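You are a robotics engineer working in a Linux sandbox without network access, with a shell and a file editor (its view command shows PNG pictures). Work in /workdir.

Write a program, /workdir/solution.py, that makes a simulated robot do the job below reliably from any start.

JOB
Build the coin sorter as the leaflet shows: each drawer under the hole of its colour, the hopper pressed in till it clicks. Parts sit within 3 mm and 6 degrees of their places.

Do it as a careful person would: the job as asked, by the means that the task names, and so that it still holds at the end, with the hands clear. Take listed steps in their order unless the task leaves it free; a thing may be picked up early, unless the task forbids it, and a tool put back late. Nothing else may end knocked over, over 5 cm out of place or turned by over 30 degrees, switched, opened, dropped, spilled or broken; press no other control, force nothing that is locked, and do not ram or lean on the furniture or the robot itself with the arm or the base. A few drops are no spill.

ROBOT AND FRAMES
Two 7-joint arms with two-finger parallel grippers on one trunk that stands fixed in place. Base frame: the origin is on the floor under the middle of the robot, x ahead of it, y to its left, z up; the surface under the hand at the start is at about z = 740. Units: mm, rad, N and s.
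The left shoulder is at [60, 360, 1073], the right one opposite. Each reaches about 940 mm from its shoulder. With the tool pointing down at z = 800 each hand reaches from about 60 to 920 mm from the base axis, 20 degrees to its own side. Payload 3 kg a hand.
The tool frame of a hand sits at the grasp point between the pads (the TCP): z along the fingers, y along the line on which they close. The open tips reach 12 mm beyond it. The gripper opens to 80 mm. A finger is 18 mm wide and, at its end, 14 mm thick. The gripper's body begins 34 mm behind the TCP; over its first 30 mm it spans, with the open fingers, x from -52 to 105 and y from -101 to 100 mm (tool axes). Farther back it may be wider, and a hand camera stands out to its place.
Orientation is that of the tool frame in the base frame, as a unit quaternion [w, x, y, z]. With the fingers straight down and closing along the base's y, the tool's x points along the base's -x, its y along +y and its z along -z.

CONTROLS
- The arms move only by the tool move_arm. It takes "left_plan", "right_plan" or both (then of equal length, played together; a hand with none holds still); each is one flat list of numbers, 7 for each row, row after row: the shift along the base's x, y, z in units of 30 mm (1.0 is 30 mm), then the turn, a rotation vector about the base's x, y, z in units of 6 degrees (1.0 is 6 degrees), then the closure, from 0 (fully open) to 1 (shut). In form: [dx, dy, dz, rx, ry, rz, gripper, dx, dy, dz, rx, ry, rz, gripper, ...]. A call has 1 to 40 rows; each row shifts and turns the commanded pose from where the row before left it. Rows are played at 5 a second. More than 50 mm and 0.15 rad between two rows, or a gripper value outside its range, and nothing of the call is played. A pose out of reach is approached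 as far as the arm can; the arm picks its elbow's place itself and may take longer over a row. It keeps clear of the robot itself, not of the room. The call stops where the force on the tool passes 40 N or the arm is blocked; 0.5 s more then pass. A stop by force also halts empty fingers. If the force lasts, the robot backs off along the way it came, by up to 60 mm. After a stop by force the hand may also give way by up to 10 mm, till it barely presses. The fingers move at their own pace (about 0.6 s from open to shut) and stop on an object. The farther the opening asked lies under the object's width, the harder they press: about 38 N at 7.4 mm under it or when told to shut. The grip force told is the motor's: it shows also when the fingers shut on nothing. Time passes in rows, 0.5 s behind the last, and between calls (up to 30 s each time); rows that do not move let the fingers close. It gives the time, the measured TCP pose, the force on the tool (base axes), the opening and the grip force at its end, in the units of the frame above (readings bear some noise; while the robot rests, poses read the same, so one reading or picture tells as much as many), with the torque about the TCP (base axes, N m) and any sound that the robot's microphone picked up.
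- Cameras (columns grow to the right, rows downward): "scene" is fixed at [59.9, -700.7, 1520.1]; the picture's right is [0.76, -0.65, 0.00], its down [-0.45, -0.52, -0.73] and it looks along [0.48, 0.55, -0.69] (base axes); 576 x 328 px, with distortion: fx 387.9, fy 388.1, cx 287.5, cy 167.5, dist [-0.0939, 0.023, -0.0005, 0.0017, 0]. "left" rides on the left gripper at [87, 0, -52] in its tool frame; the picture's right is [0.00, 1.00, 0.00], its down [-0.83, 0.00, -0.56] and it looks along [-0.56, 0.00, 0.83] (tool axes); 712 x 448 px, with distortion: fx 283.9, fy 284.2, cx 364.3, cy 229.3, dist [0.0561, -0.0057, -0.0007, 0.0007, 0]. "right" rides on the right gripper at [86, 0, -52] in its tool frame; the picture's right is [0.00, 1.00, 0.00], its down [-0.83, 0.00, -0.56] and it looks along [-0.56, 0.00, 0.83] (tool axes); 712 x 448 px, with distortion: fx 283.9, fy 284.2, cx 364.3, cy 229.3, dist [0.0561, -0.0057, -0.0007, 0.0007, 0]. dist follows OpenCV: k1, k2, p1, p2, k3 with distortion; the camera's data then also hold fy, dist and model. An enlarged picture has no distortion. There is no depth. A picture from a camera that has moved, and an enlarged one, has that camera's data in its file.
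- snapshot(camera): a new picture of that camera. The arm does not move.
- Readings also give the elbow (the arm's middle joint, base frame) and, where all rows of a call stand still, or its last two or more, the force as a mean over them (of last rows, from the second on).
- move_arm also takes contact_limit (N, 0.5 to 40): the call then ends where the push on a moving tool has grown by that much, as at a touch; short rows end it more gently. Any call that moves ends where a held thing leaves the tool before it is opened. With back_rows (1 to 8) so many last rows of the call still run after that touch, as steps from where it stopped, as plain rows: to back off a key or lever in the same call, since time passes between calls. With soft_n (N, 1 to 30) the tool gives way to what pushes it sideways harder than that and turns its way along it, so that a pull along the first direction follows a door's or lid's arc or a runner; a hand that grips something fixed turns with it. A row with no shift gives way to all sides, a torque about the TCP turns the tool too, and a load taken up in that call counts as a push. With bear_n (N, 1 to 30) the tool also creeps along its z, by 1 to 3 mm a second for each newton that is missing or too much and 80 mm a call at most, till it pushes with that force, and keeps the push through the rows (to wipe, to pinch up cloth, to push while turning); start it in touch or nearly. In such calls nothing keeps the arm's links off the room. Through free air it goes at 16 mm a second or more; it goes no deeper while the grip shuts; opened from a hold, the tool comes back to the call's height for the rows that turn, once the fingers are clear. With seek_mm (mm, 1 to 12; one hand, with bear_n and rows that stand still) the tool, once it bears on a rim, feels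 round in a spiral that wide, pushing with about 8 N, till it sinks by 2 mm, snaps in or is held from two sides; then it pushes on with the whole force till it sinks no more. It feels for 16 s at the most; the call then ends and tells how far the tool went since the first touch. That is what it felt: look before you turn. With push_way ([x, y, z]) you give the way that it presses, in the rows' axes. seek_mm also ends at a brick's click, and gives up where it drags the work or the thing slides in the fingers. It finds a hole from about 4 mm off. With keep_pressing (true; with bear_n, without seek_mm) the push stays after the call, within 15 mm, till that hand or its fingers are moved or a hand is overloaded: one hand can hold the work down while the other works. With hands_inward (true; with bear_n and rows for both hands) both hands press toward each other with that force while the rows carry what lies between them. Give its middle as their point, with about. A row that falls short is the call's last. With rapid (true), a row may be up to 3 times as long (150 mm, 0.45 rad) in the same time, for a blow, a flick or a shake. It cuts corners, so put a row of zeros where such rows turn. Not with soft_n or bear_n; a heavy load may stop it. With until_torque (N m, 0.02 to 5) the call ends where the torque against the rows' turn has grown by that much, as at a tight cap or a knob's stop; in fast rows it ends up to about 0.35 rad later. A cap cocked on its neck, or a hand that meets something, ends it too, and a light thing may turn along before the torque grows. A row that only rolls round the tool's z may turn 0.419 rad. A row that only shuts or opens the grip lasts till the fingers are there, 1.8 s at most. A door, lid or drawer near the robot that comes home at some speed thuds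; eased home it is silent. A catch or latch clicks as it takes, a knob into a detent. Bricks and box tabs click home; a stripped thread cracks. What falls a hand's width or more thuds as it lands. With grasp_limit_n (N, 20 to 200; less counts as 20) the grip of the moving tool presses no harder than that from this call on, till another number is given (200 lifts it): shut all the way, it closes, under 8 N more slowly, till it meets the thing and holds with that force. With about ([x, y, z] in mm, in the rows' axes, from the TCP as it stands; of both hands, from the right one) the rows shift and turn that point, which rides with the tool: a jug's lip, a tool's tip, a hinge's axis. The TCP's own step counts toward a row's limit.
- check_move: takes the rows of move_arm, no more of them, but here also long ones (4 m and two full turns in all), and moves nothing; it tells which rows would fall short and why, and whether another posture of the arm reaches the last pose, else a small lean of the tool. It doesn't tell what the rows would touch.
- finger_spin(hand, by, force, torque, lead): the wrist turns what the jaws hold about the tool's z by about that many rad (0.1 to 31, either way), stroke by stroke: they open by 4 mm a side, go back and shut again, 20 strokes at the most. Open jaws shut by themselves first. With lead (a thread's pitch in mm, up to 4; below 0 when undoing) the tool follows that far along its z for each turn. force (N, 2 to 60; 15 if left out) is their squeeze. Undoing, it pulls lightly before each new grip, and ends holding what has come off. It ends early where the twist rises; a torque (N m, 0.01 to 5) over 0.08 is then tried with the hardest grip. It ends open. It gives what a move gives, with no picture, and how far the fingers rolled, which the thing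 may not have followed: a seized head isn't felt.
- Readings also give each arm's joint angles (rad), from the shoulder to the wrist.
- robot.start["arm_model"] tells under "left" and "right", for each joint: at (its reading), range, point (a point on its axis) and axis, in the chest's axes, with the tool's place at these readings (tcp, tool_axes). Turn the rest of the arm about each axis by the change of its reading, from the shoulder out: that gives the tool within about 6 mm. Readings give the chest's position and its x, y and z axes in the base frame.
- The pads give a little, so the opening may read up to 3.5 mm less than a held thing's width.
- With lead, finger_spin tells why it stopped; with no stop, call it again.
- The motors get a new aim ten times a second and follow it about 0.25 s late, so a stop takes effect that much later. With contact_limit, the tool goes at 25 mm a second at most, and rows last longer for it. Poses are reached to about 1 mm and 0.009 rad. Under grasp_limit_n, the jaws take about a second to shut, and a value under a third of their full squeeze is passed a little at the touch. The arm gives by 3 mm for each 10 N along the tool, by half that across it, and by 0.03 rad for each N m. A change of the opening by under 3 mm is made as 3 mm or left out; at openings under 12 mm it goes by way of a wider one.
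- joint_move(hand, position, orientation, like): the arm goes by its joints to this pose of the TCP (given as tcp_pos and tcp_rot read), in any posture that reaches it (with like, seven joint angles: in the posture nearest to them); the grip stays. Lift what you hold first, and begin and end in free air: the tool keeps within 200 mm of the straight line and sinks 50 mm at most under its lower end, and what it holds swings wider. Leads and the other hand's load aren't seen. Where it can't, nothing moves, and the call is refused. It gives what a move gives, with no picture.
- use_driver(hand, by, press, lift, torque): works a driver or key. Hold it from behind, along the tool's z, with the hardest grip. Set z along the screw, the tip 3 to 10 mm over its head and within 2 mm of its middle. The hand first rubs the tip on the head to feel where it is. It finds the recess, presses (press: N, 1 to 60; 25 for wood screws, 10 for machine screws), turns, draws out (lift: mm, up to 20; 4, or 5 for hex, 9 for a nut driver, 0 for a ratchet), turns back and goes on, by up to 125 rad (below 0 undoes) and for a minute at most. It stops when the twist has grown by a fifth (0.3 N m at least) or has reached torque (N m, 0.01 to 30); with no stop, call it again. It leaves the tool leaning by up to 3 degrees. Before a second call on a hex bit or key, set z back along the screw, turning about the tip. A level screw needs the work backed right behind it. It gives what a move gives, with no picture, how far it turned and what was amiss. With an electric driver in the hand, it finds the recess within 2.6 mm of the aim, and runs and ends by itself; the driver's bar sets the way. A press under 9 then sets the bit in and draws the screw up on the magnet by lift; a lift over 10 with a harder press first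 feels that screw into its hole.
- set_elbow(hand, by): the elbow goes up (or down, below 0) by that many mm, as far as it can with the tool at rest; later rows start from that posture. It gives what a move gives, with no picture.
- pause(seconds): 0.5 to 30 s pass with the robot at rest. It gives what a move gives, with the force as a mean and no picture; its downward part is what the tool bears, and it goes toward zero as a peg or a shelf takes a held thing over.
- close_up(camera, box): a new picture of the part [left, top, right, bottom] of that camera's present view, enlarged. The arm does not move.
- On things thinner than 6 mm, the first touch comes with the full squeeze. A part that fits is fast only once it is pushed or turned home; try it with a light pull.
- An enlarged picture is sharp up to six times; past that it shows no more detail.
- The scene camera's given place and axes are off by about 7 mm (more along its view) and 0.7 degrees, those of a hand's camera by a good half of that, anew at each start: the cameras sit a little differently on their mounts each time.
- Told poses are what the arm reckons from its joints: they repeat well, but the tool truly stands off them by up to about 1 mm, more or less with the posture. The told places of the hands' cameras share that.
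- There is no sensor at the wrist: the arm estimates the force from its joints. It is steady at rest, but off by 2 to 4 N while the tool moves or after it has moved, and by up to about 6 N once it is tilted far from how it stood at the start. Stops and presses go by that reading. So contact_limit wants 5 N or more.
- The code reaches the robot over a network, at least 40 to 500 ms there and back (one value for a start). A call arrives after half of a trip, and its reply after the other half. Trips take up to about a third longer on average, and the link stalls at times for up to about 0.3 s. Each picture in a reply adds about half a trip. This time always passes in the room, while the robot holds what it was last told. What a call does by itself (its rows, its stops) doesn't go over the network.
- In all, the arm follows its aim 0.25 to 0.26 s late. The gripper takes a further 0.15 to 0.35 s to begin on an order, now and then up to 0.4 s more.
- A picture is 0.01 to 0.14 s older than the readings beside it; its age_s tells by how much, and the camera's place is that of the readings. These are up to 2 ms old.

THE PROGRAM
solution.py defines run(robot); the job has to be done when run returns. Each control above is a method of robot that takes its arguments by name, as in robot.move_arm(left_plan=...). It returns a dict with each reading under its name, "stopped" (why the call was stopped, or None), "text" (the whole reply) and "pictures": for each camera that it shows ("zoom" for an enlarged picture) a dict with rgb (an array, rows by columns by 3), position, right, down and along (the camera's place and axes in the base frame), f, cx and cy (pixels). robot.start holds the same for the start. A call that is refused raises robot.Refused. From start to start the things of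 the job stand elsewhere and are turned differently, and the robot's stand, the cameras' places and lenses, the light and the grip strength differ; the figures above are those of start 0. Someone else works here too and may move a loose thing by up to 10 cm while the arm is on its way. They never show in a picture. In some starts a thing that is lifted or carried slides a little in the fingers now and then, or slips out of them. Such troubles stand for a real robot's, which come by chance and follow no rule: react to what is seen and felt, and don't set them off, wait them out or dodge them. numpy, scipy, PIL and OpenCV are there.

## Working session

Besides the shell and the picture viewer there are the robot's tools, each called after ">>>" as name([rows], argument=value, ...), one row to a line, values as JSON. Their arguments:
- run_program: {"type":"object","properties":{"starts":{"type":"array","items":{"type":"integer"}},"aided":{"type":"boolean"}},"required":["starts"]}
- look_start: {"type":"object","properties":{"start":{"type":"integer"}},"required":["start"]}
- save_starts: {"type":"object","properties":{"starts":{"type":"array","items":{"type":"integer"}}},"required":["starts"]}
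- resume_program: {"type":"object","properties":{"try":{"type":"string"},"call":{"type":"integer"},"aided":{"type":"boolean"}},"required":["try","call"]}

Start 0 reads:
time: 0.0
left_tcp_pos: [405.2, 66.3, 1082.1]
left_tcp_rot: [0.0, -0.001, 1.0, 0.0]
left_ft_force: [0.0, 0.0, 0.0]
left_wrist_torque: [0.0, 0.0, 0.0]
left_grip_width: 79.9
left_grasp_force: 0.1
left_joint angles: [0.562, -0.293, 0.136, 2.358, 0.044, 1.075, 0.67]
left_elbow: [42.9, 357.9, 1399.1]
right_tcp_pos: [545.9, -390.1, 1122.1]
right_tcp_rot: [0.0, -0.001, 1.0, 0.0]
right_ft_force: [0.0, 0.0, 0.0]
right_wrist_torque: [0.0, 0.0, 0.0]
right_grip_width: 79.9
right_grasp_force: 0.1
right_joint angles: [-0.054, -0.218, -0.007, 2.18, -0.002, 1.18, -0.061]
right_elbow: [73.0, -360.9, 1399.1]
chest position: [-0.2, 0.1, 1073.0]
chest axes: [[1.0, 0.0004, 0.0], [-0.0004, 1.0, 0.0], [0.0, 0.0, 1.0]]
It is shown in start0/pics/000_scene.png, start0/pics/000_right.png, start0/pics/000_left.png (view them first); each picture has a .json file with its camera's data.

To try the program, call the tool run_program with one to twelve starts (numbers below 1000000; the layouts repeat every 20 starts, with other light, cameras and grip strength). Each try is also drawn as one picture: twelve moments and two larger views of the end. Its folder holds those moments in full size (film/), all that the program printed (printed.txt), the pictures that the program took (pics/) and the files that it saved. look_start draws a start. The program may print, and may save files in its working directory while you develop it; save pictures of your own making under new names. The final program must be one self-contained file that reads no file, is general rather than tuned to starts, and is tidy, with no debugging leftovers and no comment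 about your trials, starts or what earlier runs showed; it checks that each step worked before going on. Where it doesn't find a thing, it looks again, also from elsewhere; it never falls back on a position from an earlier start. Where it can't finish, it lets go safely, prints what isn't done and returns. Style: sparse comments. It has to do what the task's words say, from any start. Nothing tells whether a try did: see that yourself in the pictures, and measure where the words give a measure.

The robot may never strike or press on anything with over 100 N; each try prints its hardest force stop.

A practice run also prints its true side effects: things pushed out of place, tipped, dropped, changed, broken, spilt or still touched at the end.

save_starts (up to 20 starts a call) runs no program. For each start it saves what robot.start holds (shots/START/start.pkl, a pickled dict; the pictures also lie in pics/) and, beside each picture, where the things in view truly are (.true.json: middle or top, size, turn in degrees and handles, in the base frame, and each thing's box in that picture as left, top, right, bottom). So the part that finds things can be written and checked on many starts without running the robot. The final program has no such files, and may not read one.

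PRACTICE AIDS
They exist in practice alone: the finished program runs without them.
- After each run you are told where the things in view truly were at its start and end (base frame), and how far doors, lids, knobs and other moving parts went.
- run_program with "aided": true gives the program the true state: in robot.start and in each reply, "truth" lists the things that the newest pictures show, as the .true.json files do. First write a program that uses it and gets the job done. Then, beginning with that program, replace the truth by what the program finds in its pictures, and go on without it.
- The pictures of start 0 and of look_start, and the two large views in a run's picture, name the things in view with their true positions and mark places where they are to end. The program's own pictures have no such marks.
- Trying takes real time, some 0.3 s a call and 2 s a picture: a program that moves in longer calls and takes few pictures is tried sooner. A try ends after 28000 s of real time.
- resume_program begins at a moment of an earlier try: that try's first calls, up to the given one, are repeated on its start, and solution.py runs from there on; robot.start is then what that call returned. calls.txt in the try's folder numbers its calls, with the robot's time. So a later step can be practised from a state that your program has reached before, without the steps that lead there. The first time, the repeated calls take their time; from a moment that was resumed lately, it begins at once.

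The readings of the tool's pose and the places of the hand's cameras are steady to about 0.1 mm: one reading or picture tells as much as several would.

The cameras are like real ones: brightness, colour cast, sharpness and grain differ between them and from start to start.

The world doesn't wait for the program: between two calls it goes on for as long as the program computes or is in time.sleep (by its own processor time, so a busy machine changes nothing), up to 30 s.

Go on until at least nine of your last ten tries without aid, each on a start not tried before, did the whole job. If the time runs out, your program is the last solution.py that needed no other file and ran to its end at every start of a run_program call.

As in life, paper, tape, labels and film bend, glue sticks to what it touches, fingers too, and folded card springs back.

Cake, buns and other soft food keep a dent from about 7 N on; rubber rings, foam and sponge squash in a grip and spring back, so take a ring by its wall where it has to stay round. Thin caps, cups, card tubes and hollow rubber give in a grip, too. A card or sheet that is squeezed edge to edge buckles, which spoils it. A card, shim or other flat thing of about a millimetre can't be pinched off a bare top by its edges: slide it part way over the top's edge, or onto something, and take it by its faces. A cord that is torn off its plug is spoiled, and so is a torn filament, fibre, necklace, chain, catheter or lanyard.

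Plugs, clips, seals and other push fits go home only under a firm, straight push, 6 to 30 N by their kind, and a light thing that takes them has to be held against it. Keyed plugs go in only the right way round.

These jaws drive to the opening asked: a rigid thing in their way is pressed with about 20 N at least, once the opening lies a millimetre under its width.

```bash
cd /workdir; ls -laR . | head -50; cat start0/pics/*.json; nproc; free -g; python3 -c "import cv2, scipy, numpy; print(cv2.__version__, scipy.__version__, numpy.__version__)"
```

```text
.:
total 16
drwxr-xr-x  4 agent agent 4096 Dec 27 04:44 .
drwxr-xr-x 22 root  root  4096 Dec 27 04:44 ..
drwxr-xr-x  2 agent agent 4096 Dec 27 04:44 pics
drwxr-xr-x  3 agent agent 4096 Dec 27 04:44 start0

./pics:
total 8
drwxr-xr-x 2 agent agent 4096 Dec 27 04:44 .
drwxr-xr-x 4 agent agent 4096 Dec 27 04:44 ..

./start0:
total 12
drwxr-xr-x 3 agent agent 4096 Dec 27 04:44 .
drwxr-xr-x 4 agent agent 4096 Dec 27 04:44 ..
drwxr-xr-x 2 agent agent 4096 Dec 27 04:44 pics

./start0/pics:
total 1104
drwxr-xr-x 2 agent agent   4096 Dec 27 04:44 .
drwxr-xr-x 3 agent agent   4096 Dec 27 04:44 ..
-rw-r--r-- 1 agent agent    272 Jan  1  1970 000_left.json
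-rw-r--r-- 1 agent agent 410248 Jan  1  1970 000_left.png
-rw-r--r-- 1 agent agent    274 Jan  1  1970 000_right.json
-rw-r--r-- 1 agent agent 398907 Jan  1  1970 000_right.png
-rw-r--r-- 1 agent agent    272 Jan  1  1970 000_scene.json
-rw-r--r-- 1 agent agent 294735 Jan  1  1970 000_scene.png
{"position": [317.0, 65.8, 1134.3], "right": [0.0002, 1.0, -0.0026], "down": [0.8266, 0.0013, 0.5628], "along": [0.5628, -0.0023, -0.8266], "f": 283.9, "cx": 364.3, "cy": 229.3, "fy": 284.2, "dist": [0.0561, -0.0057, -0.0007, 0.0007, 0], "model": "radial", "age_s": 0.025}{"position": [460.1, -390.1, 1175.1], "right": [0.0002, 1.0, -0.0027], "down": [0.8269, 0.0014, 0.5624], "along": [0.5624, -0.0024, -0.8269], "f": 283.9, "cx": 364.3, "cy": 229.3, "fy": 284.2, "dist": [0.0561, -0.0057, -0.0007, 0.0007, 0], "model": "radial", "age_s": 0.033}{"position": [59.9, -700.7, 1520.1], "right": [0.7559, -0.6547, 0.0], "down": [-0.4485, -0.5178, -0.7285], "along": [0.477, 0.5507, -0.685], "f": 387.9, "cx": 287.5, "cy": 167.5, "fy": 388.1, "dist": [-0.0939, 0.023, -0.0005, 0.0017, 0], "model": "radial", "age_s": 0.069}2
               total        used        free      shared  buff/cache   available
Mem:               3           0           3           0           0           3
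Swap:              0           0           0
4.12.0 1.16.1 2.3.5
```

View /workdir/start0/pics/000_scene.png

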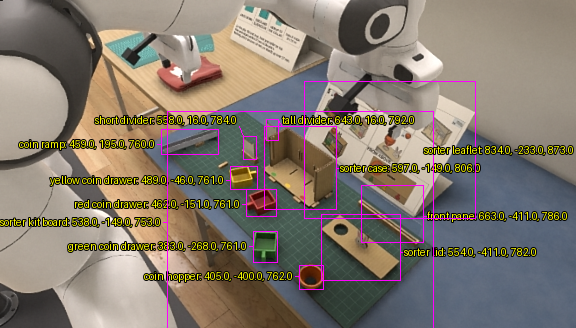

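View /workdir/start0/pics/000_right.png

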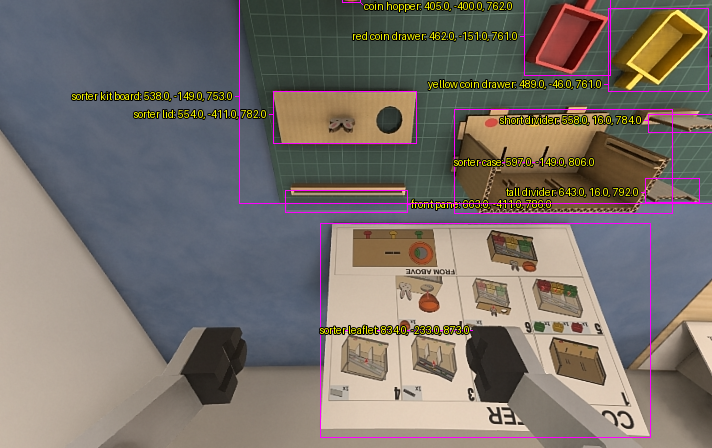

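View /workdir/start0/pics/000_left.png

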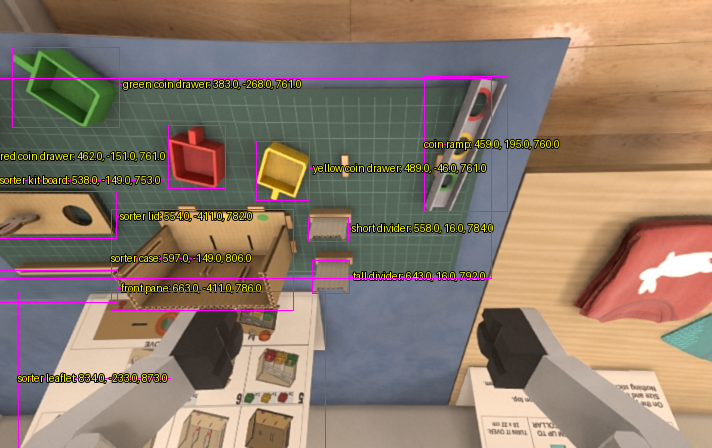

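>>> save_starts(starts=[0,1,2,3,4,5,6,7,8,9,10,11,12,13,14,15,16,17,18,19])

```text
shots/0: start.pkl, pics/000_scene.true.json, pics/000_right.true.json, pics/000_left.true.json
shots/1: start.pkl, pics/000_scene.true.json, pics/000_right.true.json, pics/000_left.true.json
shots/2: start.pkl, pics/000_scene.true.json, pics/000_right.true.json, pics/000_left.true.json
shots/3: start.pkl, pics/000_scene.true.json, pics/000_right.true.json, pics/000_left.true.json
shots/4: start.pkl, pics/000_scene.true.json, pics/000_right.true.json, pics/000_left.true.json
shots/5: start.pkl, pics/000_scene.true.json, pics/000_right.true.json, pics/000_left.true.json
shots/6: start.pkl, pics/000_scene.true.json, pics/000_right.true.json, pics/000_left.true.json
shots/7: start.pkl, pics/000_scene.true.json, pics/000_right.true.json, pics/000_left.true.json
shots/8: start.pkl, pics/000_scene.true.json, pics/000_right.true.json, pics/000_left.true.json
shots/9: start.pkl, pics/000_scene.true.json, pics/000_right.true.json, pics/000_left.true.json
shots/10: start.pkl, pics/000_scene.true.json, pics/000_right.true.json, pics/000_left.true.json
shots/11: start.pkl, pics/000_scene.true.json, pics/000_right.true.json, pics/000_left.true.json
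shots/12: start.pkl, pics/000_scene.true.json, pics/000_right.true.json, pics/000_left.true.json
shots/13: start.pkl, pics/000_scene.true.json, pics/000_right.true.json, pics/000_left.true.json
shots/14: start.pkl, pics/000_scene.true.json, pics/000_right.true.json, pics/000_left.true.json
shots/15: start.pkl, pics/000_scene.true.json, pics/000_right.true.json, pics/000_left.true.json
shots/16: start.pkl, pics/000_scene.true.json, pics/000_right.true.json, pics/000_left.true.json
shots/17: start.pkl, pics/000_scene.true.json, pics/000_right.true.json, pics/000_left.true.json
shots/18: start.pkl, pics/000_scene.true.json, pics/000_right.true.json, pics/000_left.true.json
shots/19: start.pkl, pics/000_scene.true.json, pics/000_right.true.json, pics/000_left.true.json
```

```bash
cd /workdir; ls -R shots | head -40; cat shots/0/pics/*scene*.true.json; python3 -c "
import pickle
d=pickle.load(open('shots/0/start.pkl','rb'))
for k,v in d.items():
    if k!='pictures': print(k, v)
print({k:list(v) for k,v in d['pictures'].items()})
"
```

```text
shots:
0
1
10
11
12
13
14
15
16
17
18
19
2
3
4
5
6
7
8
9

shots/0:
pics
start.pkl

shots/0/pics:
000_left.json
000_left.png
000_left.true.json
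000_right.json
000_right.png
000_right.true.json
000_scene.json
000_scene.png
000_scene.true.json

shots/1:
pics
start.pkl
{"time_s": 0.0, "things": [{"name": "tall divider", "centre": [643.0, 16.0, 792.0], "size": [51.0, 4.0, 87.0], "yaw": -90.0, "tilt": 0, "foot_top_z": [749.0, 836.0], "box": [266, 119, 278, 140]}, {"name": "short divider", "centre": [558.0, 16.0, 784.0], "size": [51.0, 4.0, 71.0], "yaw": -90.0, "tilt": 0, "foot_top_z": [749.0, 820.0], "box": [243, 136, 256, 159]}, {"name": "coin ramp", "centre": [459.0, 195.0, 760.0], "size": [172.0, 38.0, 15.0], "yaw": 169.0, "tilt": 19, "foot_top_z": [747.0, 774.0], "box": [161, 129, 218, 154]}, {"name": "front pane", "centre": [663.0, -411.0, 786.0], "size": [172.0, 3.0, 75.0], "yaw": -90.0, "tilt": 0, "foot_top_z": [749.0, 824.0], "box": [361, 185, 423, 242]}, {"name": "yellow coin drawer", "centre": [489.0, -46.0, 761.0], "size": [53.0, 71.0, 28.0], "yaw": 65.0, "tilt": 0, "foot_top_z": [747.0, 775.0], "box": [230, 166, 257, 189]}, {"name": "red coin drawer", "centre": [462.0, -151.0, 761.0], "size": [53.0, 71.0, 28.0], "yaw": -105.0, "tilt": 0, "foot_top_z": [747.0, 775.0], "box": [246, 189, 276, 216]}, {"name": "green coin drawer", "centre": [383.0, -268.0, 761.0], "size": [53.0, 71.0, 28.0], "yaw": -45.0, "tilt": 0, "foot_top_z": [747.0, 775.0], "box": [253, 231, 277, 262]}, {"name": "sorter lid", "centre": [554.0, -411.0, 782.0], "size": [186.0, 67.0, 62.0], "yaw": -90.0, "tilt": 0, "foot_top_z": [751.0, 813.0], "box": [321, 214, 400, 280]}, {"name": "coin hopper", "centre": [405.0, -400.0, 762.0], "size": [54.0, 54.0, 30.0], "yaw": 157.0, "tilt": 0, "foot_top_z": [747.0, 777.0], "box": [299, 265, 323, 289]}, {"name": "sorter case", "centre": [597.0, -149.0, 806.0], "size": [186.0, 90.0, 118.0], "yaw": -90.0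, "tilt": 0, "foot_top_z": [747.0, 865.0], "box": [264, 126, 336, 209]}, {"name": "sorter kit board", "centre": [538.0, -149.0, 753.0], "size": [760.0, 310.0, 26.0], "yaw": -90.0, "tilt": 0, "foot_top_z": [740.0, 766.0], "box": [167, 111, 433, 330]}, {"name": "sorter leaflet", "centre": [834.0, -233.0, 873.0], "size": [420.0, 193.0, 265.0], "yaw": -90.0, "tilt": 0, "foot_top_z": [740.0, 1005.0], "box": [304, 81, 475, 218]}]}stopped None
text time: 0.0
left_tcp_pos: [405.2, 66.3, 1082.1]
left_tcp_rot: [0.0, -0.001, 1.0, 0.0]
left_ft_force: [0.0, 0.0, 0.0]
left_wrist_torque: [0.0, 0.0, 0.0]
left_grip_width: 79.9
left_grasp_force: 0.1
left_joint angles: [0.562, -0.293, 0.136, 2.358, 0.044, 1.075, 0.67]
left_elbow: [42.9, 357.9, 1399.1]
right_tcp_pos: [545.9, -390.1, 1122.1]
right_tcp_rot: [0.0, -0.001, 1.0, 0.0]
right_ft_force: [0.0, 0.0, 0.0]
right_wrist_torque: [0.0, 0.0, 0.0]
right_grip_width: 79.9
right_grasp_force: 0.1
right_joint angles: [-0.054, -0.218, -0.007, 2.18, -0.002, 1.18, -0.061]
right_elbow: [73.0, -360.9, 1399.1]
chest position: [-0.2, 0.1, 1073.0]
chest axes: [[1.0, 0.0004, 0.0], [-0.0004, 1.0, 0.0], [0.0, 0.0, 1.0]]
time 0.0
left_tcp_pos [405.2, 66.3, 1082.1]
left_tcp_rot [0.0, -0.001, 1.0, 0.0]
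left_ft_force [0.0, 0.0, 0.0]
left_wrist_torque [0.0, 0.0, 0.0]
left_grip_width 79.9
left_grasp_force 0.1
left_joint angles [0.562, -0.293, 0.136, 2.358, 0.044, 1.075, 0.67]
left_elbow [42.9, 357.9, 1399.1]
right_tcp_pos [545.9, -390.1, 1122.1]
right_tcp_rot [0.0, -0.001, 1.0, 0.0]
right_ft_force [0.0, 0.0, 0.0]
right_wrist_torque [0.0, 0.0, 0.0]
right_grip_width 79.9
right_grasp_force 0.1
right_joint angles [-0.054, -0.218, -0.007, 2.18, -0.002, 1.18, -0.061]
right_elbow [73.0, -360.9, 1399.1]
chest position [-0.2, 0.1, 1073.0]
chest axes [[1.0, 0.0004, 0.0], [-0.0004, 1.0, 0.0], [0.0, 0.0, 1.0]]
arm_model {'left': {'at': [0.56182, -0.29322, 0.13526, 2.35724, 0.04433, 1.07565, 0.6709], 'range': [[-2.86234, 2.86234], [-1.72788, 1.72788], [-2.86234, 2.86234], [0.10472, 3.03687], [-2.86234, 2.86234], [-0.57596, 3.12414], [-3.64774, 2.07694]], 'point': [[60.0, 360.0, 0.0], [60.0, 360.0, 0.0], [-17.3, 408.7, 302.5], [43.0, 357.6, 326.1], [336.2, 120.5, 216.2], [336.2, 120.5, 216.2], [405.1, 65.8, 109.2]], 'axis': [[0.0, 0.0, -1.0], [0.5327, 0.8463, 0.0], [0.2446, -0.154, -0.9573], [0.6371, 0.7698, 0.039], [-0.6895, 0.5466, 0.4753], [0.6212, 0.7837, 0.0], [0.0001, 0.0, 1.0]], 'slides': [False, False, False, False, False, False, False], 'tcp': [405.1, 65.8, 9.2], 'tool_axes': [[-1.0, -0.0007, 0.0001], [-0.0007, 1.0, 0.0], [-0.0001, 0.0, -1.0]]}, 'right': {'at': [-0.05358, -0.21729, -0.00785, 2.17957, -0.00244, 1.18002, -0.06074], 'range': [[-2.86234, 2.86234], [-1.72788, 1.72788], [-2.86234, 2.86234], [0.10472, 3.03687], [-2.86234, 2.86234], [-0.57596, 3.12414], [-3.64774, 2.07694]], 'point': [[60.0, -360.0, 0.0], [60.0, -360.0, 0.0], [-8.0, -356.4, 308.6], [72.4, -361.3, 326.4], [458.1, -384.8, 256.1], [458.1, -384.8, 256.1], [545.9, -390.1, 149.1]], 'axis': [[0.0, 0.0, 1.0],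 [0.0535, 0.9986, 0.0], [-0.2153, 0.0115, 0.9765], [0.0611, 0.9981, 0.0017], [0.9227, -0.0558, -0.3815], [0.0602, 0.9982, -0.0005], [-0.0007, -0.0005, -1.0]], 'slides': [False, False, False, False, False, False, False], 'tcp': [545.8, -390.2, 49.1], 'tool_axes': [[-1.0, -0.0006, 0.0007], [-0.0006, 1.0, -0.0005], [-0.0007, -0.0005, -1.0]]}}
{'scene': ['position', 'right', 'down', 'along', 'f', 'cx', 'cy', 'fy', 'dist', 'model', 'age_s', 'rgb'], 'right': ['position', 'right', 'down', 'along', 'f', 'cx', 'cy', 'fy', 'dist', 'model', 'age_s', 'rgb'], 'left': ['position', 'right', 'down', 'along', 'f', 'cx', 'cy', 'fy', 'dist', 'model', 'age_s', 'rgb']}
```

```bash
cd /workdir; cat > tab.py <<'E'
import json,glob
for s in range(20):
    T={}
    for f in glob.glob(f'shots/{s}/pics/*.true.json'):
        for t in json.load(open(f))['things']: T[t['name']]=t
    print('--',s)
    for n in sorted(T):
        t=T[n]; print('   ',n.ljust(20),t['centre'],t['size'],t['yaw'],t['tilt'],t['foot_top_z'],{k:v for k,v in t.items() if k not in('name','centre','size','yaw','tilt','foot_top_z','box')})
E
python3 tab.py
python3 -c "
from PIL import Image
W=Image.new('RGB',(576*4,328*5))
for s in range(20):
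    W.paste(Image.open(f'shots/{s}/pics/000_scene.png'),((s%4)*576,(s//4)*328))
W.save('m_scene.png')
"
```

```text
-- 0
    coin hopper          [405.0, -400.0, 762.0] [54.0, 54.0, 30.0] 157.0 0 [747.0, 777.0] {}
    coin ramp            [459.0, 195.0, 760.0] [172.0, 38.0, 15.0] 169.0 19 [747.0, 774.0] {}
    front pane           [663.0, -411.0, 786.0] [172.0, 3.0, 75.0] -90.0 0 [749.0, 824.0] {}
    green coin drawer    [383.0, -268.0, 761.0] [53.0, 71.0, 28.0] -45.0 0 [747.0, 775.0] {}
    red coin drawer      [462.0, -151.0, 761.0] [53.0, 71.0, 28.0] -105.0 0 [747.0, 775.0] {}
    short divider        [558.0, 16.0, 784.0] [51.0, 4.0, 71.0] -90.0 0 [749.0, 820.0] {}
    sorter case          [597.0, -149.0, 806.0] [186.0, 90.0, 118.0] -90.0 0 [747.0, 865.0] {}
    sorter kit board     [538.0, -149.0, 753.0] [760.0, 310.0, 26.0] -90.0 0 [740.0, 766.0] {}
    sorter leaflet       [834.0, -233.0, 873.0] [420.0, 193.0, 265.0] -90.0 0 [740.0, 1005.0] {}
    sorter lid           [554.0, -411.0, 782.0] [186.0, 67.0, 62.0] -90.0 0 [751.0, 813.0] {}
    tall divider         [643.0, 16.0, 792.0] [51.0, 4.0, 87.0] -90.0 0 [749.0, 836.0] {}
    yellow coin drawer   [489.0, -46.0, 761.0] [53.0, 71.0, 28.0] 65.0 0 [747.0, 775.0] {}
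-- 1
    coin hopper          [560.0, -204.0, 762.0] [54.0, 54.0, 30.0] -180.0 0 [747.0, 777.0] {}
    coin ramp            [594.0, 147.0, 762.0] [172.0, 38.0, 15.0] -16.0 7 [744.0, 781.0] {}
    front pane           [813.0, -311.0, 786.0] [172.0, 3.0, 75.0] -90.0 0 [749.0, 824.0] {}
    green coin drawer    [585.0, -129.0, 761.0] [53.0, 71.0, 28.0] -90.0 0 [747.0, 775.0] {}
    red coin drawer      [585.0, -49.0, 761.0] [53.0, 71.0, 28.0] -90.0 0 [747.0, 775.0] {}
    short divider        [708.0, 116.0, 784.0] [51.0, 4.0, 71.0] -90.0 0 [749.0, 820.0] {}
    sorter case          [747.0, -49.0, 806.0] [186.0, 90.0, 118.0] -90.0 0 [747.0, 865.0] {}
    sorter kit board     [688.0, -49.0, 753.0] [760.0, 310.0, 26.0] -90.0 0 [740.0, 766.0] {}
    sorter lid           [704.0, -311.0, 782.0] [186.0, 67.0, 62.0] -90.0 0 [751.0, 813.0] {}
    tall divider         [793.0, 116.0, 792.0] [51.0, 4.0, 87.0] -90.0 0 [749.0, 836.0] {}
    yellow coin drawer   [604.0, 39.0, 761.0] [53.0, 71.0, 28.0] -16.0 0 [747.0, 775.0] {}
-- 2
    coin hopper          [464.0, -275.0, 762.0] [54.0, 54.0, 30.0] -5.0 0 [747.0, 777.0] {}
    coin ramp            [567.0, 277.0, 754.0] [172.0, 38.0, 15.0] -61.0 0 [747.0, 762.0] {}
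    front pane           [713.0, -311.0, 786.0] [172.0, 3.0, 75.0] -90.0 0 [749.0, 824.0] {}
    green coin drawer    [444.0, -176.0, 761.0] [53.0, 71.0, 28.0] 58.0 0 [747.0, 775.0] {}
    red coin drawer      [485.0, -49.0, 761.0] [53.0, 71.0, 28.0] -90.0 0 [747.0, 775.0] {}
    short divider        [608.0, 116.0, 784.0] [51.0, 4.0, 71.0] -90.0 0 [749.0, 820.0] {}
    sorter case          [647.0, -49.0, 806.0] [186.0, 90.0, 118.0] -90.0 0 [747.0, 865.0] {}
    sorter kit board     [588.0, -49.0, 753.0] [760.0, 310.0, 26.0] -90.0 0 [740.0, 766.0] {}
    sorter lid           [604.0, -311.0, 782.0] [186.0, 67.0, 62.0] -90.0 0 [751.0, 813.0] {}
    tall divider         [693.0, 116.0, 792.0] [51.0, 4.0, 87.0] -90.0 0 [749.0, 836.0] {}
    yellow coin drawer   [484.0, 31.0, 761.0] [53.0, 71.0, 28.0] -90.0 0 [747.0, 775.0] {}
-- 3
    coin hopper          [524.0, -301.0, 762.0] [54.0, 54.0, 30.0] -82.0 0 [747.0, 777.0] {}
    coin ramp            [622.0, 212.0, 754.0] [172.0, 38.0, 15.0] -26.0 0 [747.0, 762.0] {}
    front pane           [763.0, -311.0, 786.0] [172.0, 3.0, 75.0] -90.0 0 [749.0, 824.0] {}
    green coin drawer    [471.0, -18.0, 759.0] [53.0, 71.0, 28.0] -161.0 10 [739.0, 779.0] {}
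    red coin drawer      [597.0, -49.0, 761.0] [53.0, 71.0, 28.0] 94.0 0 [747.0, 775.0] {}
    short divider        [658.0, 116.0, 784.0] [51.0, 4.0, 71.0] -90.0 0 [749.0, 820.0] {}
    sorter case          [697.0, -49.0, 806.0] [186.0, 90.0, 118.0] -90.0 0 [747.0, 865.0] {}
    sorter kit board     [638.0, -49.0, 753.0] [760.0, 310.0, 26.0] -90.0 0 [740.0, 766.0] {}
    sorter lid           [668.0, -294.0, 782.0] [186.0, 67.0, 62.0] -99.0 0 [751.0, 813.0] {}
    tall divider         [743.0, 116.0, 792.0] [51.0, 4.0, 87.0] -90.0 0 [749.0, 836.0] {}
    yellow coin drawer   [532.0, 81.0, 761.0] [53.0, 71.0, 28.0] -176.0 0 [747.0, 775.0] {}
-- 4
    coin hopper          [498.0, -342.0, 762.0] [54.0, 54.0, 30.0] -41.0 0 [747.0, 777.0] {}
    coin ramp            [635.0, 215.0, 754.0] [172.0, 38.0, 15.0] 110.0 0 [747.0, 762.0] {}
    front pane           [713.0, -361.0, 786.0] [172.0, 3.0, 75.0] -90.0 0 [749.0, 824.0] {}
    green coin drawer    [518.0, -192.0, 761.0] [53.0, 71.0, 28.0] 7.0 0 [747.0, 775.0] {}
    red coin drawer      [485.0, -99.0, 761.0] [53.0, 71.0, 28.0] -90.0 0 [747.0, 775.0] {}
    short divider        [608.0, 66.0, 784.0] [51.0, 4.0, 71.0] -90.0 0 [749.0, 820.0] {}
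    sorter case          [647.0, -99.0, 806.0] [186.0, 90.0, 118.0] -90.0 0 [747.0, 865.0] {}
    sorter kit board     [588.0, -99.0, 753.0] [760.0, 310.0, 26.0] -90.0 0 [740.0, 766.0] {}
    sorter lid           [628.0, -354.0, 782.0] [186.0, 67.0, 62.0] -102.0 0 [751.0, 813.0] {}
    tall divider         [693.0, 66.0, 792.0] [51.0, 4.0, 87.0] -90.0 0 [749.0, 836.0] {}
    yellow coin drawer   [513.0, 16.0, 761.0] [53.0, 71.0, 28.0] 81.0 0 [747.0, 775.0] {}
-- 5
    coin hopper          [358.0, -275.0, 762.0] [54.0, 54.0, 30.0] 78.0 0 [747.0, 777.0] {}
    coin ramp            [342.0, 157.0, 754.0] [172.0, 38.0, 15.0] 80.0 0 [747.0, 762.0] {}
    front pane           [613.0, -361.0, 786.0] [172.0, 3.0, 75.0] -90.0 0 [749.0, 824.0] {}
    green coin drawer    [369.0, -182.0, 761.0] [53.0, 71.0, 28.0] -174.0 0 [747.0, 775.0] {}
    red coin drawer      [384.0, -99.0, 761.0] [53.0, 71.0, 28.0] -90.0 0 [747.0, 775.0] {}
    short divider        [508.0, 66.0, 784.0] [51.0, 4.0, 71.0] -90.0 0 [749.0, 820.0] {}
    sorter case          [547.0, -99.0, 806.0] [186.0, 90.0, 118.0] -90.0 0 [747.0, 865.0] {}
    sorter kit board     [488.0, -99.0, 753.0] [760.0, 310.0, 26.0] -90.0 0 [740.0, 766.0] {}
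    sorter leaflet       [778.0, -33.0, 873.0] [420.0, 193.0, 265.0] -87.0 0 [740.0, 1005.0] {}
    sorter lid           [503.0, -361.0, 782.0] [186.0, 67.0, 62.0] -90.0 0 [751.0, 813.0] {}
    tall divider         [593.0, 66.0, 792.0] [51.0, 4.0, 87.0] -90.0 0 [749.0, 836.0] {}
    yellow coin drawer   [440.0, -9.0, 761.0] [53.0, 71.0, 28.0] 111.0 0 [747.0, 775.0] {}
-- 6
    coin hopper          [542.0, -307.0, 762.0] [54.0, 54.0, 30.0] 48.0 0 [747.0, 777.0] {}
    coin ramp            [665.0, 150.0, 760.0] [172.0, 38.0, 15.0] 93.0 16 [747.0, 772.0] {}
    front pane           [813.0, -361.0, 786.0] [172.0, 3.0, 75.0] -90.0 0 [749.0, 824.0] {}
    green coin drawer    [584.0, -179.0, 761.0] [53.0, 71.0, 28.0] -90.0 0 [747.0, 775.0] {}
    red coin drawer      [584.0, -99.0, 761.0] [53.0, 71.0, 28.0] -90.0 0 [747.0, 775.0] {}
    short divider        [708.0, 66.0, 784.0] [51.0, 4.0, 71.0] -90.0 0 [749.0, 820.0] {}
    sorter case          [747.0, -99.0, 806.0] [186.0, 90.0, 118.0] -90.0 0 [747.0, 865.0] {}
    sorter kit board     [688.0, -99.0, 753.0] [760.0, 310.0, 26.0] -90.0 0 [740.0, 766.0] {}
    sorter lid           [751.0, -382.0, 780.0] [186.0, 67.0, 62.0] 80.0 6 [746.0, 815.0] {}
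    tall divider         [793.0, 66.0, 792.0] [51.0, 4.0, 87.0] -90.0 0 [749.0, 836.0] {}
    yellow coin drawer   [584.0, -19.0, 761.0] [53.0, 71.0, 28.0] -90.0 0 [747.0, 775.0] {}
-- 7
    coin hopper          [553.0, -347.0, 762.0] [54.0, 54.0, 30.0] 8.0 0 [747.0, 777.0] {}
    coin ramp            [585.0, 95.0, 760.0] [172.0, 38.0, 15.0] -34.0 5 [746.0, 773.0] {}
    front pane           [813.0, -411.0, 786.0] [172.0, 3.0, 75.0] -90.0 0 [749.0, 824.0] {}
    green coin drawer    [562.0, -233.0, 761.0] [53.0, 71.0, 28.0] -55.0 0 [747.0, 775.0] {}
    red coin drawer      [585.0, -149.0, 761.0] [53.0, 71.0, 28.0] -90.0 0 [747.0, 775.0] {}
    short divider        [708.0, 16.0, 784.0] [51.0, 4.0, 71.0] -90.0 0 [749.0, 820.0] {}
    sorter case          [747.0, -149.0, 806.0] [186.0, 90.0, 118.0] -90.0 0 [747.0, 865.0] {}
    sorter kit board     [688.0, -149.0, 753.0] [760.0, 310.0, 26.0] -90.0 0 [740.0, 766.0] {}
    sorter lid           [585.0, -444.0, 776.0] [186.0, 67.0, 62.0] 9.0 4 [739.0, 813.0] {}
    tall divider         [793.0, 16.0, 792.0] [51.0, 4.0, 87.0] -90.0 0 [749.0, 836.0] {}
    yellow coin drawer   [640.0, -64.0, 761.0] [53.0, 71.0, 28.0] 24.0 0 [747.0, 775.0] {}
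-- 8
    coin hopper          [462.0, -269.0, 762.0] [54.0, 54.0, 30.0] -96.0 0 [747.0, 777.0] {}
    coin ramp            [652.0, 293.0, 754.0] [172.0, 38.0, 15.0] -104.0 0 [747.0, 762.0] {}
    front pane           [713.0, -261.0, 786.0] [172.0, 3.0, 75.0] -90.0 0 [749.0, 824.0] {}
    green coin drawer    [500.0, -89.0, 761.0] [53.0, 71.0, 28.0] -54.0 0 [747.0, 775.0] {}
    red coin drawer      [484.0, 1.0, 761.0] [53.0, 71.0, 28.0] -90.0 0 [747.0, 775.0] {}
    short divider        [608.0, 166.0, 784.0] [51.0, 4.0, 71.0] -90.0 0 [749.0, 820.0] {}
    sorter case          [647.0, 1.0, 806.0] [186.0, 90.0, 118.0] -90.0 0 [747.0, 865.0] {}
    sorter kit board     [588.0, 1.0, 753.0] [760.0, 310.0, 26.0] -90.0 0 [740.0, 766.0] {}
    sorter leaflet       [907.0, 78.0, 873.0] [420.0, 193.0, 265.0] -92.0 0 [740.0, 1005.0] {}
    sorter lid           [604.0, -261.0, 782.0] [186.0, 67.0, 62.0] -90.0 0 [751.0, 813.0] {}
    tall divider         [693.0, 166.0, 792.0] [51.0, 4.0, 87.0] -90.0 0 [749.0, 836.0] {}
    yellow coin drawer   [548.0, 115.0, 761.0] [53.0, 71.0, 28.0] 17.0 0 [747.0, 775.0] {}
-- 9
    coin hopper          [390.0, -246.0, 762.0] [54.0, 54.0, 30.0] -119.0 0 [747.0, 777.0] {}
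    coin ramp            [448.0, 248.0, 759.0] [172.0, 38.0, 15.0] 5.0 15 [747.0, 772.0] {}
    front pane           [613.0, -311.0, 786.0] [172.0, 3.0, 75.0] -90.0 0 [749.0, 824.0] {}
    green coin drawer    [371.0, -141.0, 761.0] [53.0, 71.0, 28.0] 75.0 0 [747.0, 775.0] {}
    red coin drawer      [417.0, -26.0, 761.0] [53.0, 71.0, 28.0] 176.0 0 [747.0, 775.0] {}
    short divider        [508.0, 116.0, 784.0] [51.0, 4.0, 71.0] -90.0 0 [749.0, 820.0] {}
    sorter case          [547.0, -49.0, 806.0] [186.0, 90.0, 118.0] -90.0 0 [747.0, 865.0] {}
    sorter kit board     [488.0, -49.0, 753.0] [760.0, 310.0, 26.0] -90.0 0 [740.0, 766.0] {}
    sorter leaflet       [827.0, -67.0, 873.0] [420.0, 193.0, 265.0] -81.0 0 [740.0, 1005.0] {}
    sorter lid           [520.0, -289.0, 782.0] [186.0, 67.0, 62.0] 89.0 0 [751.0, 813.0] {}
    tall divider         [593.0, 116.0, 792.0] [51.0, 4.0, 87.0] -90.0 0 [749.0, 836.0] {}
    yellow coin drawer   [413.0, 76.0, 761.0] [53.0, 71.0, 28.0] -74.0 0 [747.0, 775.0] {}
-- 10
    coin hopper          [510.0, -219.0, 762.0] [54.0, 54.0, 30.0] 2.0 0 [747.0, 777.0] {}
    coin ramp            [533.0, 283.0, 754.0] [172.0, 38.0, 15.0] -92.0 0 [747.0, 762.0] {}
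    front pane           [763.0, -311.0, 786.0] [172.0, 3.0, 75.0] -90.0 0 [749.0, 824.0] {}
    green coin drawer    [564.0, -366.0, 761.0] [53.0, 71.0, 28.0] 117.0 0 [747.0, 775.0] {}
    red coin drawer      [539.0, -81.0, 761.0] [53.0, 71.0, 28.0] 88.0 0 [747.0, 775.0] {}
    short divider        [658.0, 116.0, 784.0] [51.0, 4.0, 71.0] -90.0 0 [749.0, 820.0] {}
    sorter case          [697.0, -49.0, 806.0] [186.0, 90.0, 118.0] -90.0 0 [747.0, 865.0] {}
    sorter kit board     [638.0, -49.0, 753.0] [760.0, 310.0, 26.0] -90.0 0 [740.0, 766.0] {}
    sorter lid           [653.0, -311.0, 782.0] [186.0, 67.0, 62.0] -90.0 0 [751.0, 813.0] {}
    tall divider         [743.0, 116.0, 792.0] [51.0, 4.0, 87.0] -90.0 0 [749.0, 836.0] {}
    yellow coin drawer   [563.0, 70.0, 761.0] [53.0, 71.0, 28.0] 112.0 0 [747.0, 775.0] {}
-- 11
    coin hopper          [468.0, -240.0, 762.0] [54.0, 54.0, 30.0] -142.0 0 [747.0, 777.0] {}
    coin ramp            [517.0, 209.0, 763.0] [172.0, 38.0, 15.0] 92.0 6 [747.0, 779.0] {}
    front pane           [713.0, -261.0, 786.0] [172.0, 3.0, 75.0] -90.0 0 [749.0, 824.0] {}
    green coin drawer    [531.0, -108.0, 761.0] [53.0, 71.0, 28.0] -114.0 0 [747.0, 775.0] {}
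    red coin drawer      [484.0, 1.0, 761.0] [53.0, 71.0, 28.0] -90.0 0 [747.0, 775.0] {}
    short divider        [608.0, 166.0, 784.0] [51.0, 4.0, 71.0] -90.0 0 [749.0, 820.0] {}
    sorter case          [647.0, 1.0, 806.0] [186.0, 90.0, 118.0] -90.0 0 [747.0, 865.0] {}
    sorter kit board     [588.0, 1.0, 753.0] [760.0, 310.0, 26.0] -90.0 0 [740.0, 766.0] {}
    sorter lid           [614.0, -280.0, 782.0] [186.0, 67.0, 62.0] 94.0 0 [751.0, 813.0] {}
    tall divider         [693.0, 166.0, 792.0] [51.0, 4.0, 87.0] -90.0 0 [749.0, 836.0] {}
    yellow coin drawer   [484.0, 81.0, 761.0] [53.0, 71.0, 28.0] -90.0 0 [747.0, 775.0] {}
-- 12
    coin hopper          [404.0, -352.0, 762.0] [54.0, 54.0, 30.0] -92.0 0 [747.0, 777.0] {}
    coin ramp            [398.0, 193.0, 762.0] [172.0, 38.0, 15.0] -141.0 6 [747.0, 777.0] {}
    front pane           [613.0, -361.0, 786.0] [172.0, 3.0, 75.0] -90.0 0 [749.0, 824.0] {}
    green coin drawer    [438.0, -192.0, 761.0] [53.0, 71.0, 28.0] -11.0 0 [747.0, 775.0] {}
    red coin drawer      [411.0, -104.0, 761.0] [53.0, 71.0, 28.0] -78.0 0 [747.0, 775.0] {}
    short divider        [508.0, 66.0, 784.0] [51.0, 4.0, 71.0] -90.0 0 [749.0, 820.0] {}
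    sorter case          [547.0, -99.0, 806.0] [186.0, 90.0, 118.0] -90.0 0 [747.0, 865.0] {}
    sorter kit board     [488.0, -99.0, 753.0] [760.0, 310.0, 26.0] -90.0 0 [740.0, 766.0] {}
    sorter leaflet       [804.0, -208.0, 873.0] [420.0, 193.0, 265.0] -92.0 0 [740.0, 1005.0] {}
    sorter lid           [503.0, -361.0, 782.0] [186.0, 67.0, 62.0] -90.0 0 [751.0, 813.0] {}
    tall divider         [593.0, 66.0, 792.0] [51.0, 4.0, 87.0] -90.0 0 [749.0, 836.0] {}
    yellow coin drawer   [423.0, -14.0, 761.0] [53.0, 71.0, 28.0] -167.0 0 [747.0, 775.0] {}
-- 13
    coin hopper          [469.0, -426.0, 762.0] [54.0, 54.0, 30.0] -72.0 0 [747.0, 777.0] {}
    coin ramp            [545.0, 204.0, 760.0] [172.0, 38.0, 15.0] -98.0 9 [740.0, 780.0] {}
    front pane           [713.0, -411.0, 786.0] [172.0, 3.0, 75.0] -90.0 0 [749.0, 824.0] {}
    green coin drawer    [464.0, -245.0, 761.0] [53.0, 71.0, 28.0] -166.0 0 [747.0, 775.0] {}
    red coin drawer      [484.0, -149.0, 761.0] [53.0, 71.0, 28.0] -90.0 0 [747.0, 775.0] {}
    short divider        [608.0, 16.0, 784.0] [51.0, 4.0, 71.0] -90.0 0 [749.0, 820.0] {}
    sorter case          [647.0, -149.0, 806.0] [186.0, 90.0, 118.0] -90.0 0 [747.0, 865.0] {}
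    sorter kit board     [588.0, -149.0, 753.0] [760.0, 310.0, 26.0] -90.0 0 [740.0, 766.0] {}
    sorter lid           [592.0, -396.0, 782.0] [186.0, 67.0, 62.0] 87.0 0 [751.0, 813.0] {}
    tall divider         [693.0, 16.0, 792.0] [51.0, 4.0, 87.0] -90.0 0 [749.0, 836.0] {}
    yellow coin drawer   [491.0, -23.0, 761.0] [53.0, 71.0, 28.0] -96.0 0 [747.0, 775.0] {}
-- 14
    coin hopper          [486.0, -232.0, 762.0] [54.0, 54.0, 30.0] 14.0 0 [747.0, 777.0] {}
    coin ramp            [674.0, 247.0, 754.0] [172.0, 38.0, 15.0] 64.0 0 [747.0, 762.0] {}
    front pane           [713.0, -311.0, 786.0] [172.0, 3.0, 75.0] -90.0 0 [749.0, 824.0] {}
    green coin drawer    [426.0, -137.0, 760.0] [53.0, 71.0, 28.0] -148.0 11 [738.0, 781.0] {}
    red coin drawer      [522.0, -73.0, 761.0] [53.0, 71.0, 28.0] 96.0 0 [747.0, 775.0] {}
    short divider        [608.0, 116.0, 784.0] [51.0, 4.0, 71.0] -90.0 0 [749.0, 820.0] {}
    sorter case          [647.0, -49.0, 806.0] [186.0, 90.0, 118.0] -90.0 0 [747.0, 865.0] {}
    sorter kit board     [588.0, -49.0, 753.0] [760.0, 310.0, 26.0] -90.0 0 [740.0, 766.0] {}
    sorter leaflet       [905.0, -5.0, 873.0] [420.0, 193.0, 265.0] -83.0 0 [740.0, 1005.0] {}
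    sorter lid           [586.0, -329.0, 781.0] [186.0, 67.0, 62.0] -6.0 5 [746.0, 816.0] {}
    tall divider         [693.0, 116.0, 792.0] [51.0, 4.0, 87.0] -90.0 0 [749.0, 836.0] {}
    yellow coin drawer   [530.0, 56.0, 761.0] [53.0, 71.0, 28.0] 73.0 0 [747.0, 775.0] {}
-- 15
    coin hopper          [528.0, -368.0, 762.0] [54.0, 54.0, 30.0] 85.0 0 [747.0, 777.0] {}
    coin ramp            [483.0, 193.0, 760.0] [172.0, 38.0, 15.0] -4.0 15 [746.0, 774.0] {}
    front pane           [713.0, -411.0, 786.0] [172.0, 3.0, 75.0] -90.0 0 [749.0, 824.0] {}
    green coin drawer    [536.0, -236.0, 761.0] [53.0, 71.0, 28.0] -81.0 0 [747.0, 775.0] {}
    red coin drawer      [485.0, -149.0, 761.0] [53.0, 71.0, 28.0] -90.0 0 [747.0, 775.0] {}
    short divider        [608.0, 16.0, 784.0] [51.0, 4.0, 71.0] -90.0 0 [749.0, 820.0] {}
    sorter case          [647.0, -149.0, 806.0] [186.0, 90.0, 118.0] -90.0 0 [747.0, 865.0] {}
    sorter kit board     [588.0, -149.0, 753.0] [760.0, 310.0, 26.0] -90.0 0 [740.0, 766.0] {}
    sorter lid           [604.0, -411.0, 782.0] [186.0, 67.0, 62.0] -90.0 0 [751.0, 813.0] {}
    tall divider         [693.0, 16.0, 792.0] [51.0, 4.0, 87.0] -90.0 0 [749.0, 836.0] {}
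    yellow coin drawer   [540.0, -45.0, 761.0] [53.0, 71.0, 28.0] -17.0 0 [747.0, 775.0] {}
-- 16
    coin hopper          [477.0, -358.0, 762.0] [54.0, 54.0, 30.0] 90.0 0 [747.0, 777.0] {}
    coin ramp            [529.0, 104.0, 754.0] [172.0, 38.0, 15.0] -19.0 0 [747.0, 762.0] {}
    front pane           [663.0, -411.0, 786.0] [172.0, 3.0, 75.0] -90.0 0 [749.0, 824.0] {}
    green coin drawer    [379.0, -257.0, 761.0] [53.0, 71.0, 28.0] 165.0 12 [740.0, 781.0] {}
    red coin drawer      [458.0, -153.0, 761.0] [53.0, 71.0, 28.0] 179.0 0 [747.0, 775.0] {}
    short divider        [558.0, 16.0, 784.0] [51.0, 4.0, 71.0] -90.0 0 [749.0, 820.0] {}
    sorter case          [597.0, -149.0, 806.0] [186.0, 90.0, 118.0] -90.0 0 [747.0, 865.0] {}
    sorter kit board     [538.0, -149.0, 753.0] [760.0, 310.0, 26.0] -90.0 0 [740.0, 766.0] {}
    sorter lid           [554.0, -411.0, 782.0] [186.0, 67.0, 62.0] -90.0 0 [751.0, 813.0] {}
    tall divider         [643.0, 16.0, 792.0] [51.0, 4.0, 87.0] -90.0 0 [749.0, 836.0] {}
    yellow coin drawer   [489.0, -18.0, 761.0] [53.0, 71.0, 28.0] 49.0 0 [747.0, 775.0] {}
-- 17
    coin hopper          [617.0, -375.0, 762.0] [54.0, 54.0, 30.0] -159.0 0 [747.0, 777.0] {}
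    coin ramp            [602.0, 177.0, 754.0] [172.0, 38.0, 15.0] 2.0 0 [747.0, 762.0] {}
    front pane           [813.0, -361.0, 786.0] [172.0, 3.0, 75.0] -90.0 0 [749.0, 824.0] {}
    green coin drawer    [527.0, -300.0, 760.0] [53.0, 71.0, 28.0] 92.0 10 [740.0, 780.0] {}
    red coin drawer      [585.0, -99.0, 761.0] [53.0, 71.0, 28.0] -90.0 0 [747.0, 775.0] {}
    short divider        [708.0, 66.0, 784.0] [51.0, 4.0, 71.0] -90.0 0 [749.0, 820.0] {}
    sorter case          [747.0, -99.0, 806.0] [186.0, 90.0, 118.0] -90.0 0 [747.0, 865.0] {}
    sorter kit board     [688.0, -99.0, 753.0] [760.0, 310.0, 26.0] -90.0 0 [740.0, 766.0] {}
    sorter lid           [704.0, -361.0, 782.0] [186.0, 67.0, 62.0] -90.0 0 [751.0, 813.0] {}
    tall divider         [793.0, 66.0, 792.0] [51.0, 4.0, 87.0] -90.0 0 [749.0, 836.0] {}
    yellow coin drawer   [627.0, 21.0, 761.0] [53.0, 71.0, 28.0] 171.0 0 [747.0, 775.0] {}
-- 18
    coin hopper          [426.0, -270.0, 762.0] [54.0, 54.0, 30.0] -139.0 0 [747.0, 777.0] {}
    coin ramp            [438.0, 182.0, 761.0] [172.0, 38.0, 15.0] 9.0 7 [743.0, 780.0] {}
    front pane           [663.0, -261.0, 786.0] [172.0, 3.0, 75.0] -90.0 0 [749.0, 824.0] {}
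    green coin drawer    [381.0, -81.0, 761.0] [53.0, 71.0, 28.0] 104.0 10 [740.0, 782.0] {}
    red coin drawer      [434.0, 1.0, 761.0] [53.0, 71.0, 28.0] -90.0 0 [747.0, 775.0] {}
    short divider        [558.0, 166.0, 784.0] [51.0, 4.0, 71.0] -90.0 0 [749.0, 820.0] {}
    sorter case          [597.0, 1.0, 806.0] [186.0, 90.0, 118.0] -90.0 0 [747.0, 865.0] {}
    sorter kit board     [538.0, 1.0, 753.0] [760.0, 310.0, 26.0] -90.0 0 [740.0, 766.0] {}
    sorter leaflet       [843.0, 126.0, 873.0] [420.0, 193.0, 265.0] -90.0 0 [740.0, 1005.0] {}
    sorter lid           [551.0, -281.0, 782.0] [186.0, 67.0, 62.0] 75.0 0 [751.0, 813.0] {}
    tall divider         [643.0, 166.0, 792.0] [51.0, 4.0, 87.0] -90.0 0 [749.0, 836.0] {}
    yellow coin drawer   [434.0, 81.0, 761.0] [53.0, 71.0, 28.0] -90.0 0 [747.0, 775.0] {}
-- 19
    coin hopper          [548.0, -251.0, 762.0] [54.0, 54.0, 30.0] 167.0 0 [747.0, 777.0] {}
    coin ramp            [538.0, 331.0, 759.0] [172.0, 38.0, 15.0] 109.0 16 [747.0, 772.0] {}
    front pane           [763.0, -261.0, 786.0] [172.0, 3.0, 75.0] -90.0 0 [749.0, 824.0] {}
    green coin drawer    [582.0, -106.0, 761.0] [53.0, 71.0, 28.0] 137.0 0 [747.0, 775.0] {}
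    red coin drawer      [534.0, 1.0, 761.0] [53.0, 71.0, 28.0] -90.0 0 [747.0, 775.0] {}
    short divider        [658.0, 166.0, 784.0] [51.0, 4.0, 71.0] -90.0 0 [749.0, 820.0] {}
    sorter case          [697.0, 1.0, 806.0] [186.0, 90.0, 118.0] -90.0 0 [747.0, 865.0] {}
    sorter lid           [653.0, -261.0, 782.0] [186.0, 67.0, 62.0] -90.0 0 [751.0, 813.0] {}
    tall divider         [743.0, 166.0, 792.0] [51.0, 4.0, 87.0] -90.0 0 [749.0, 836.0] {}
    yellow coin drawer   [534.0, 81.0, 761.0] [53.0, 71.0, 28.0] -90.0 0 [747.0, 775.0] {}
```

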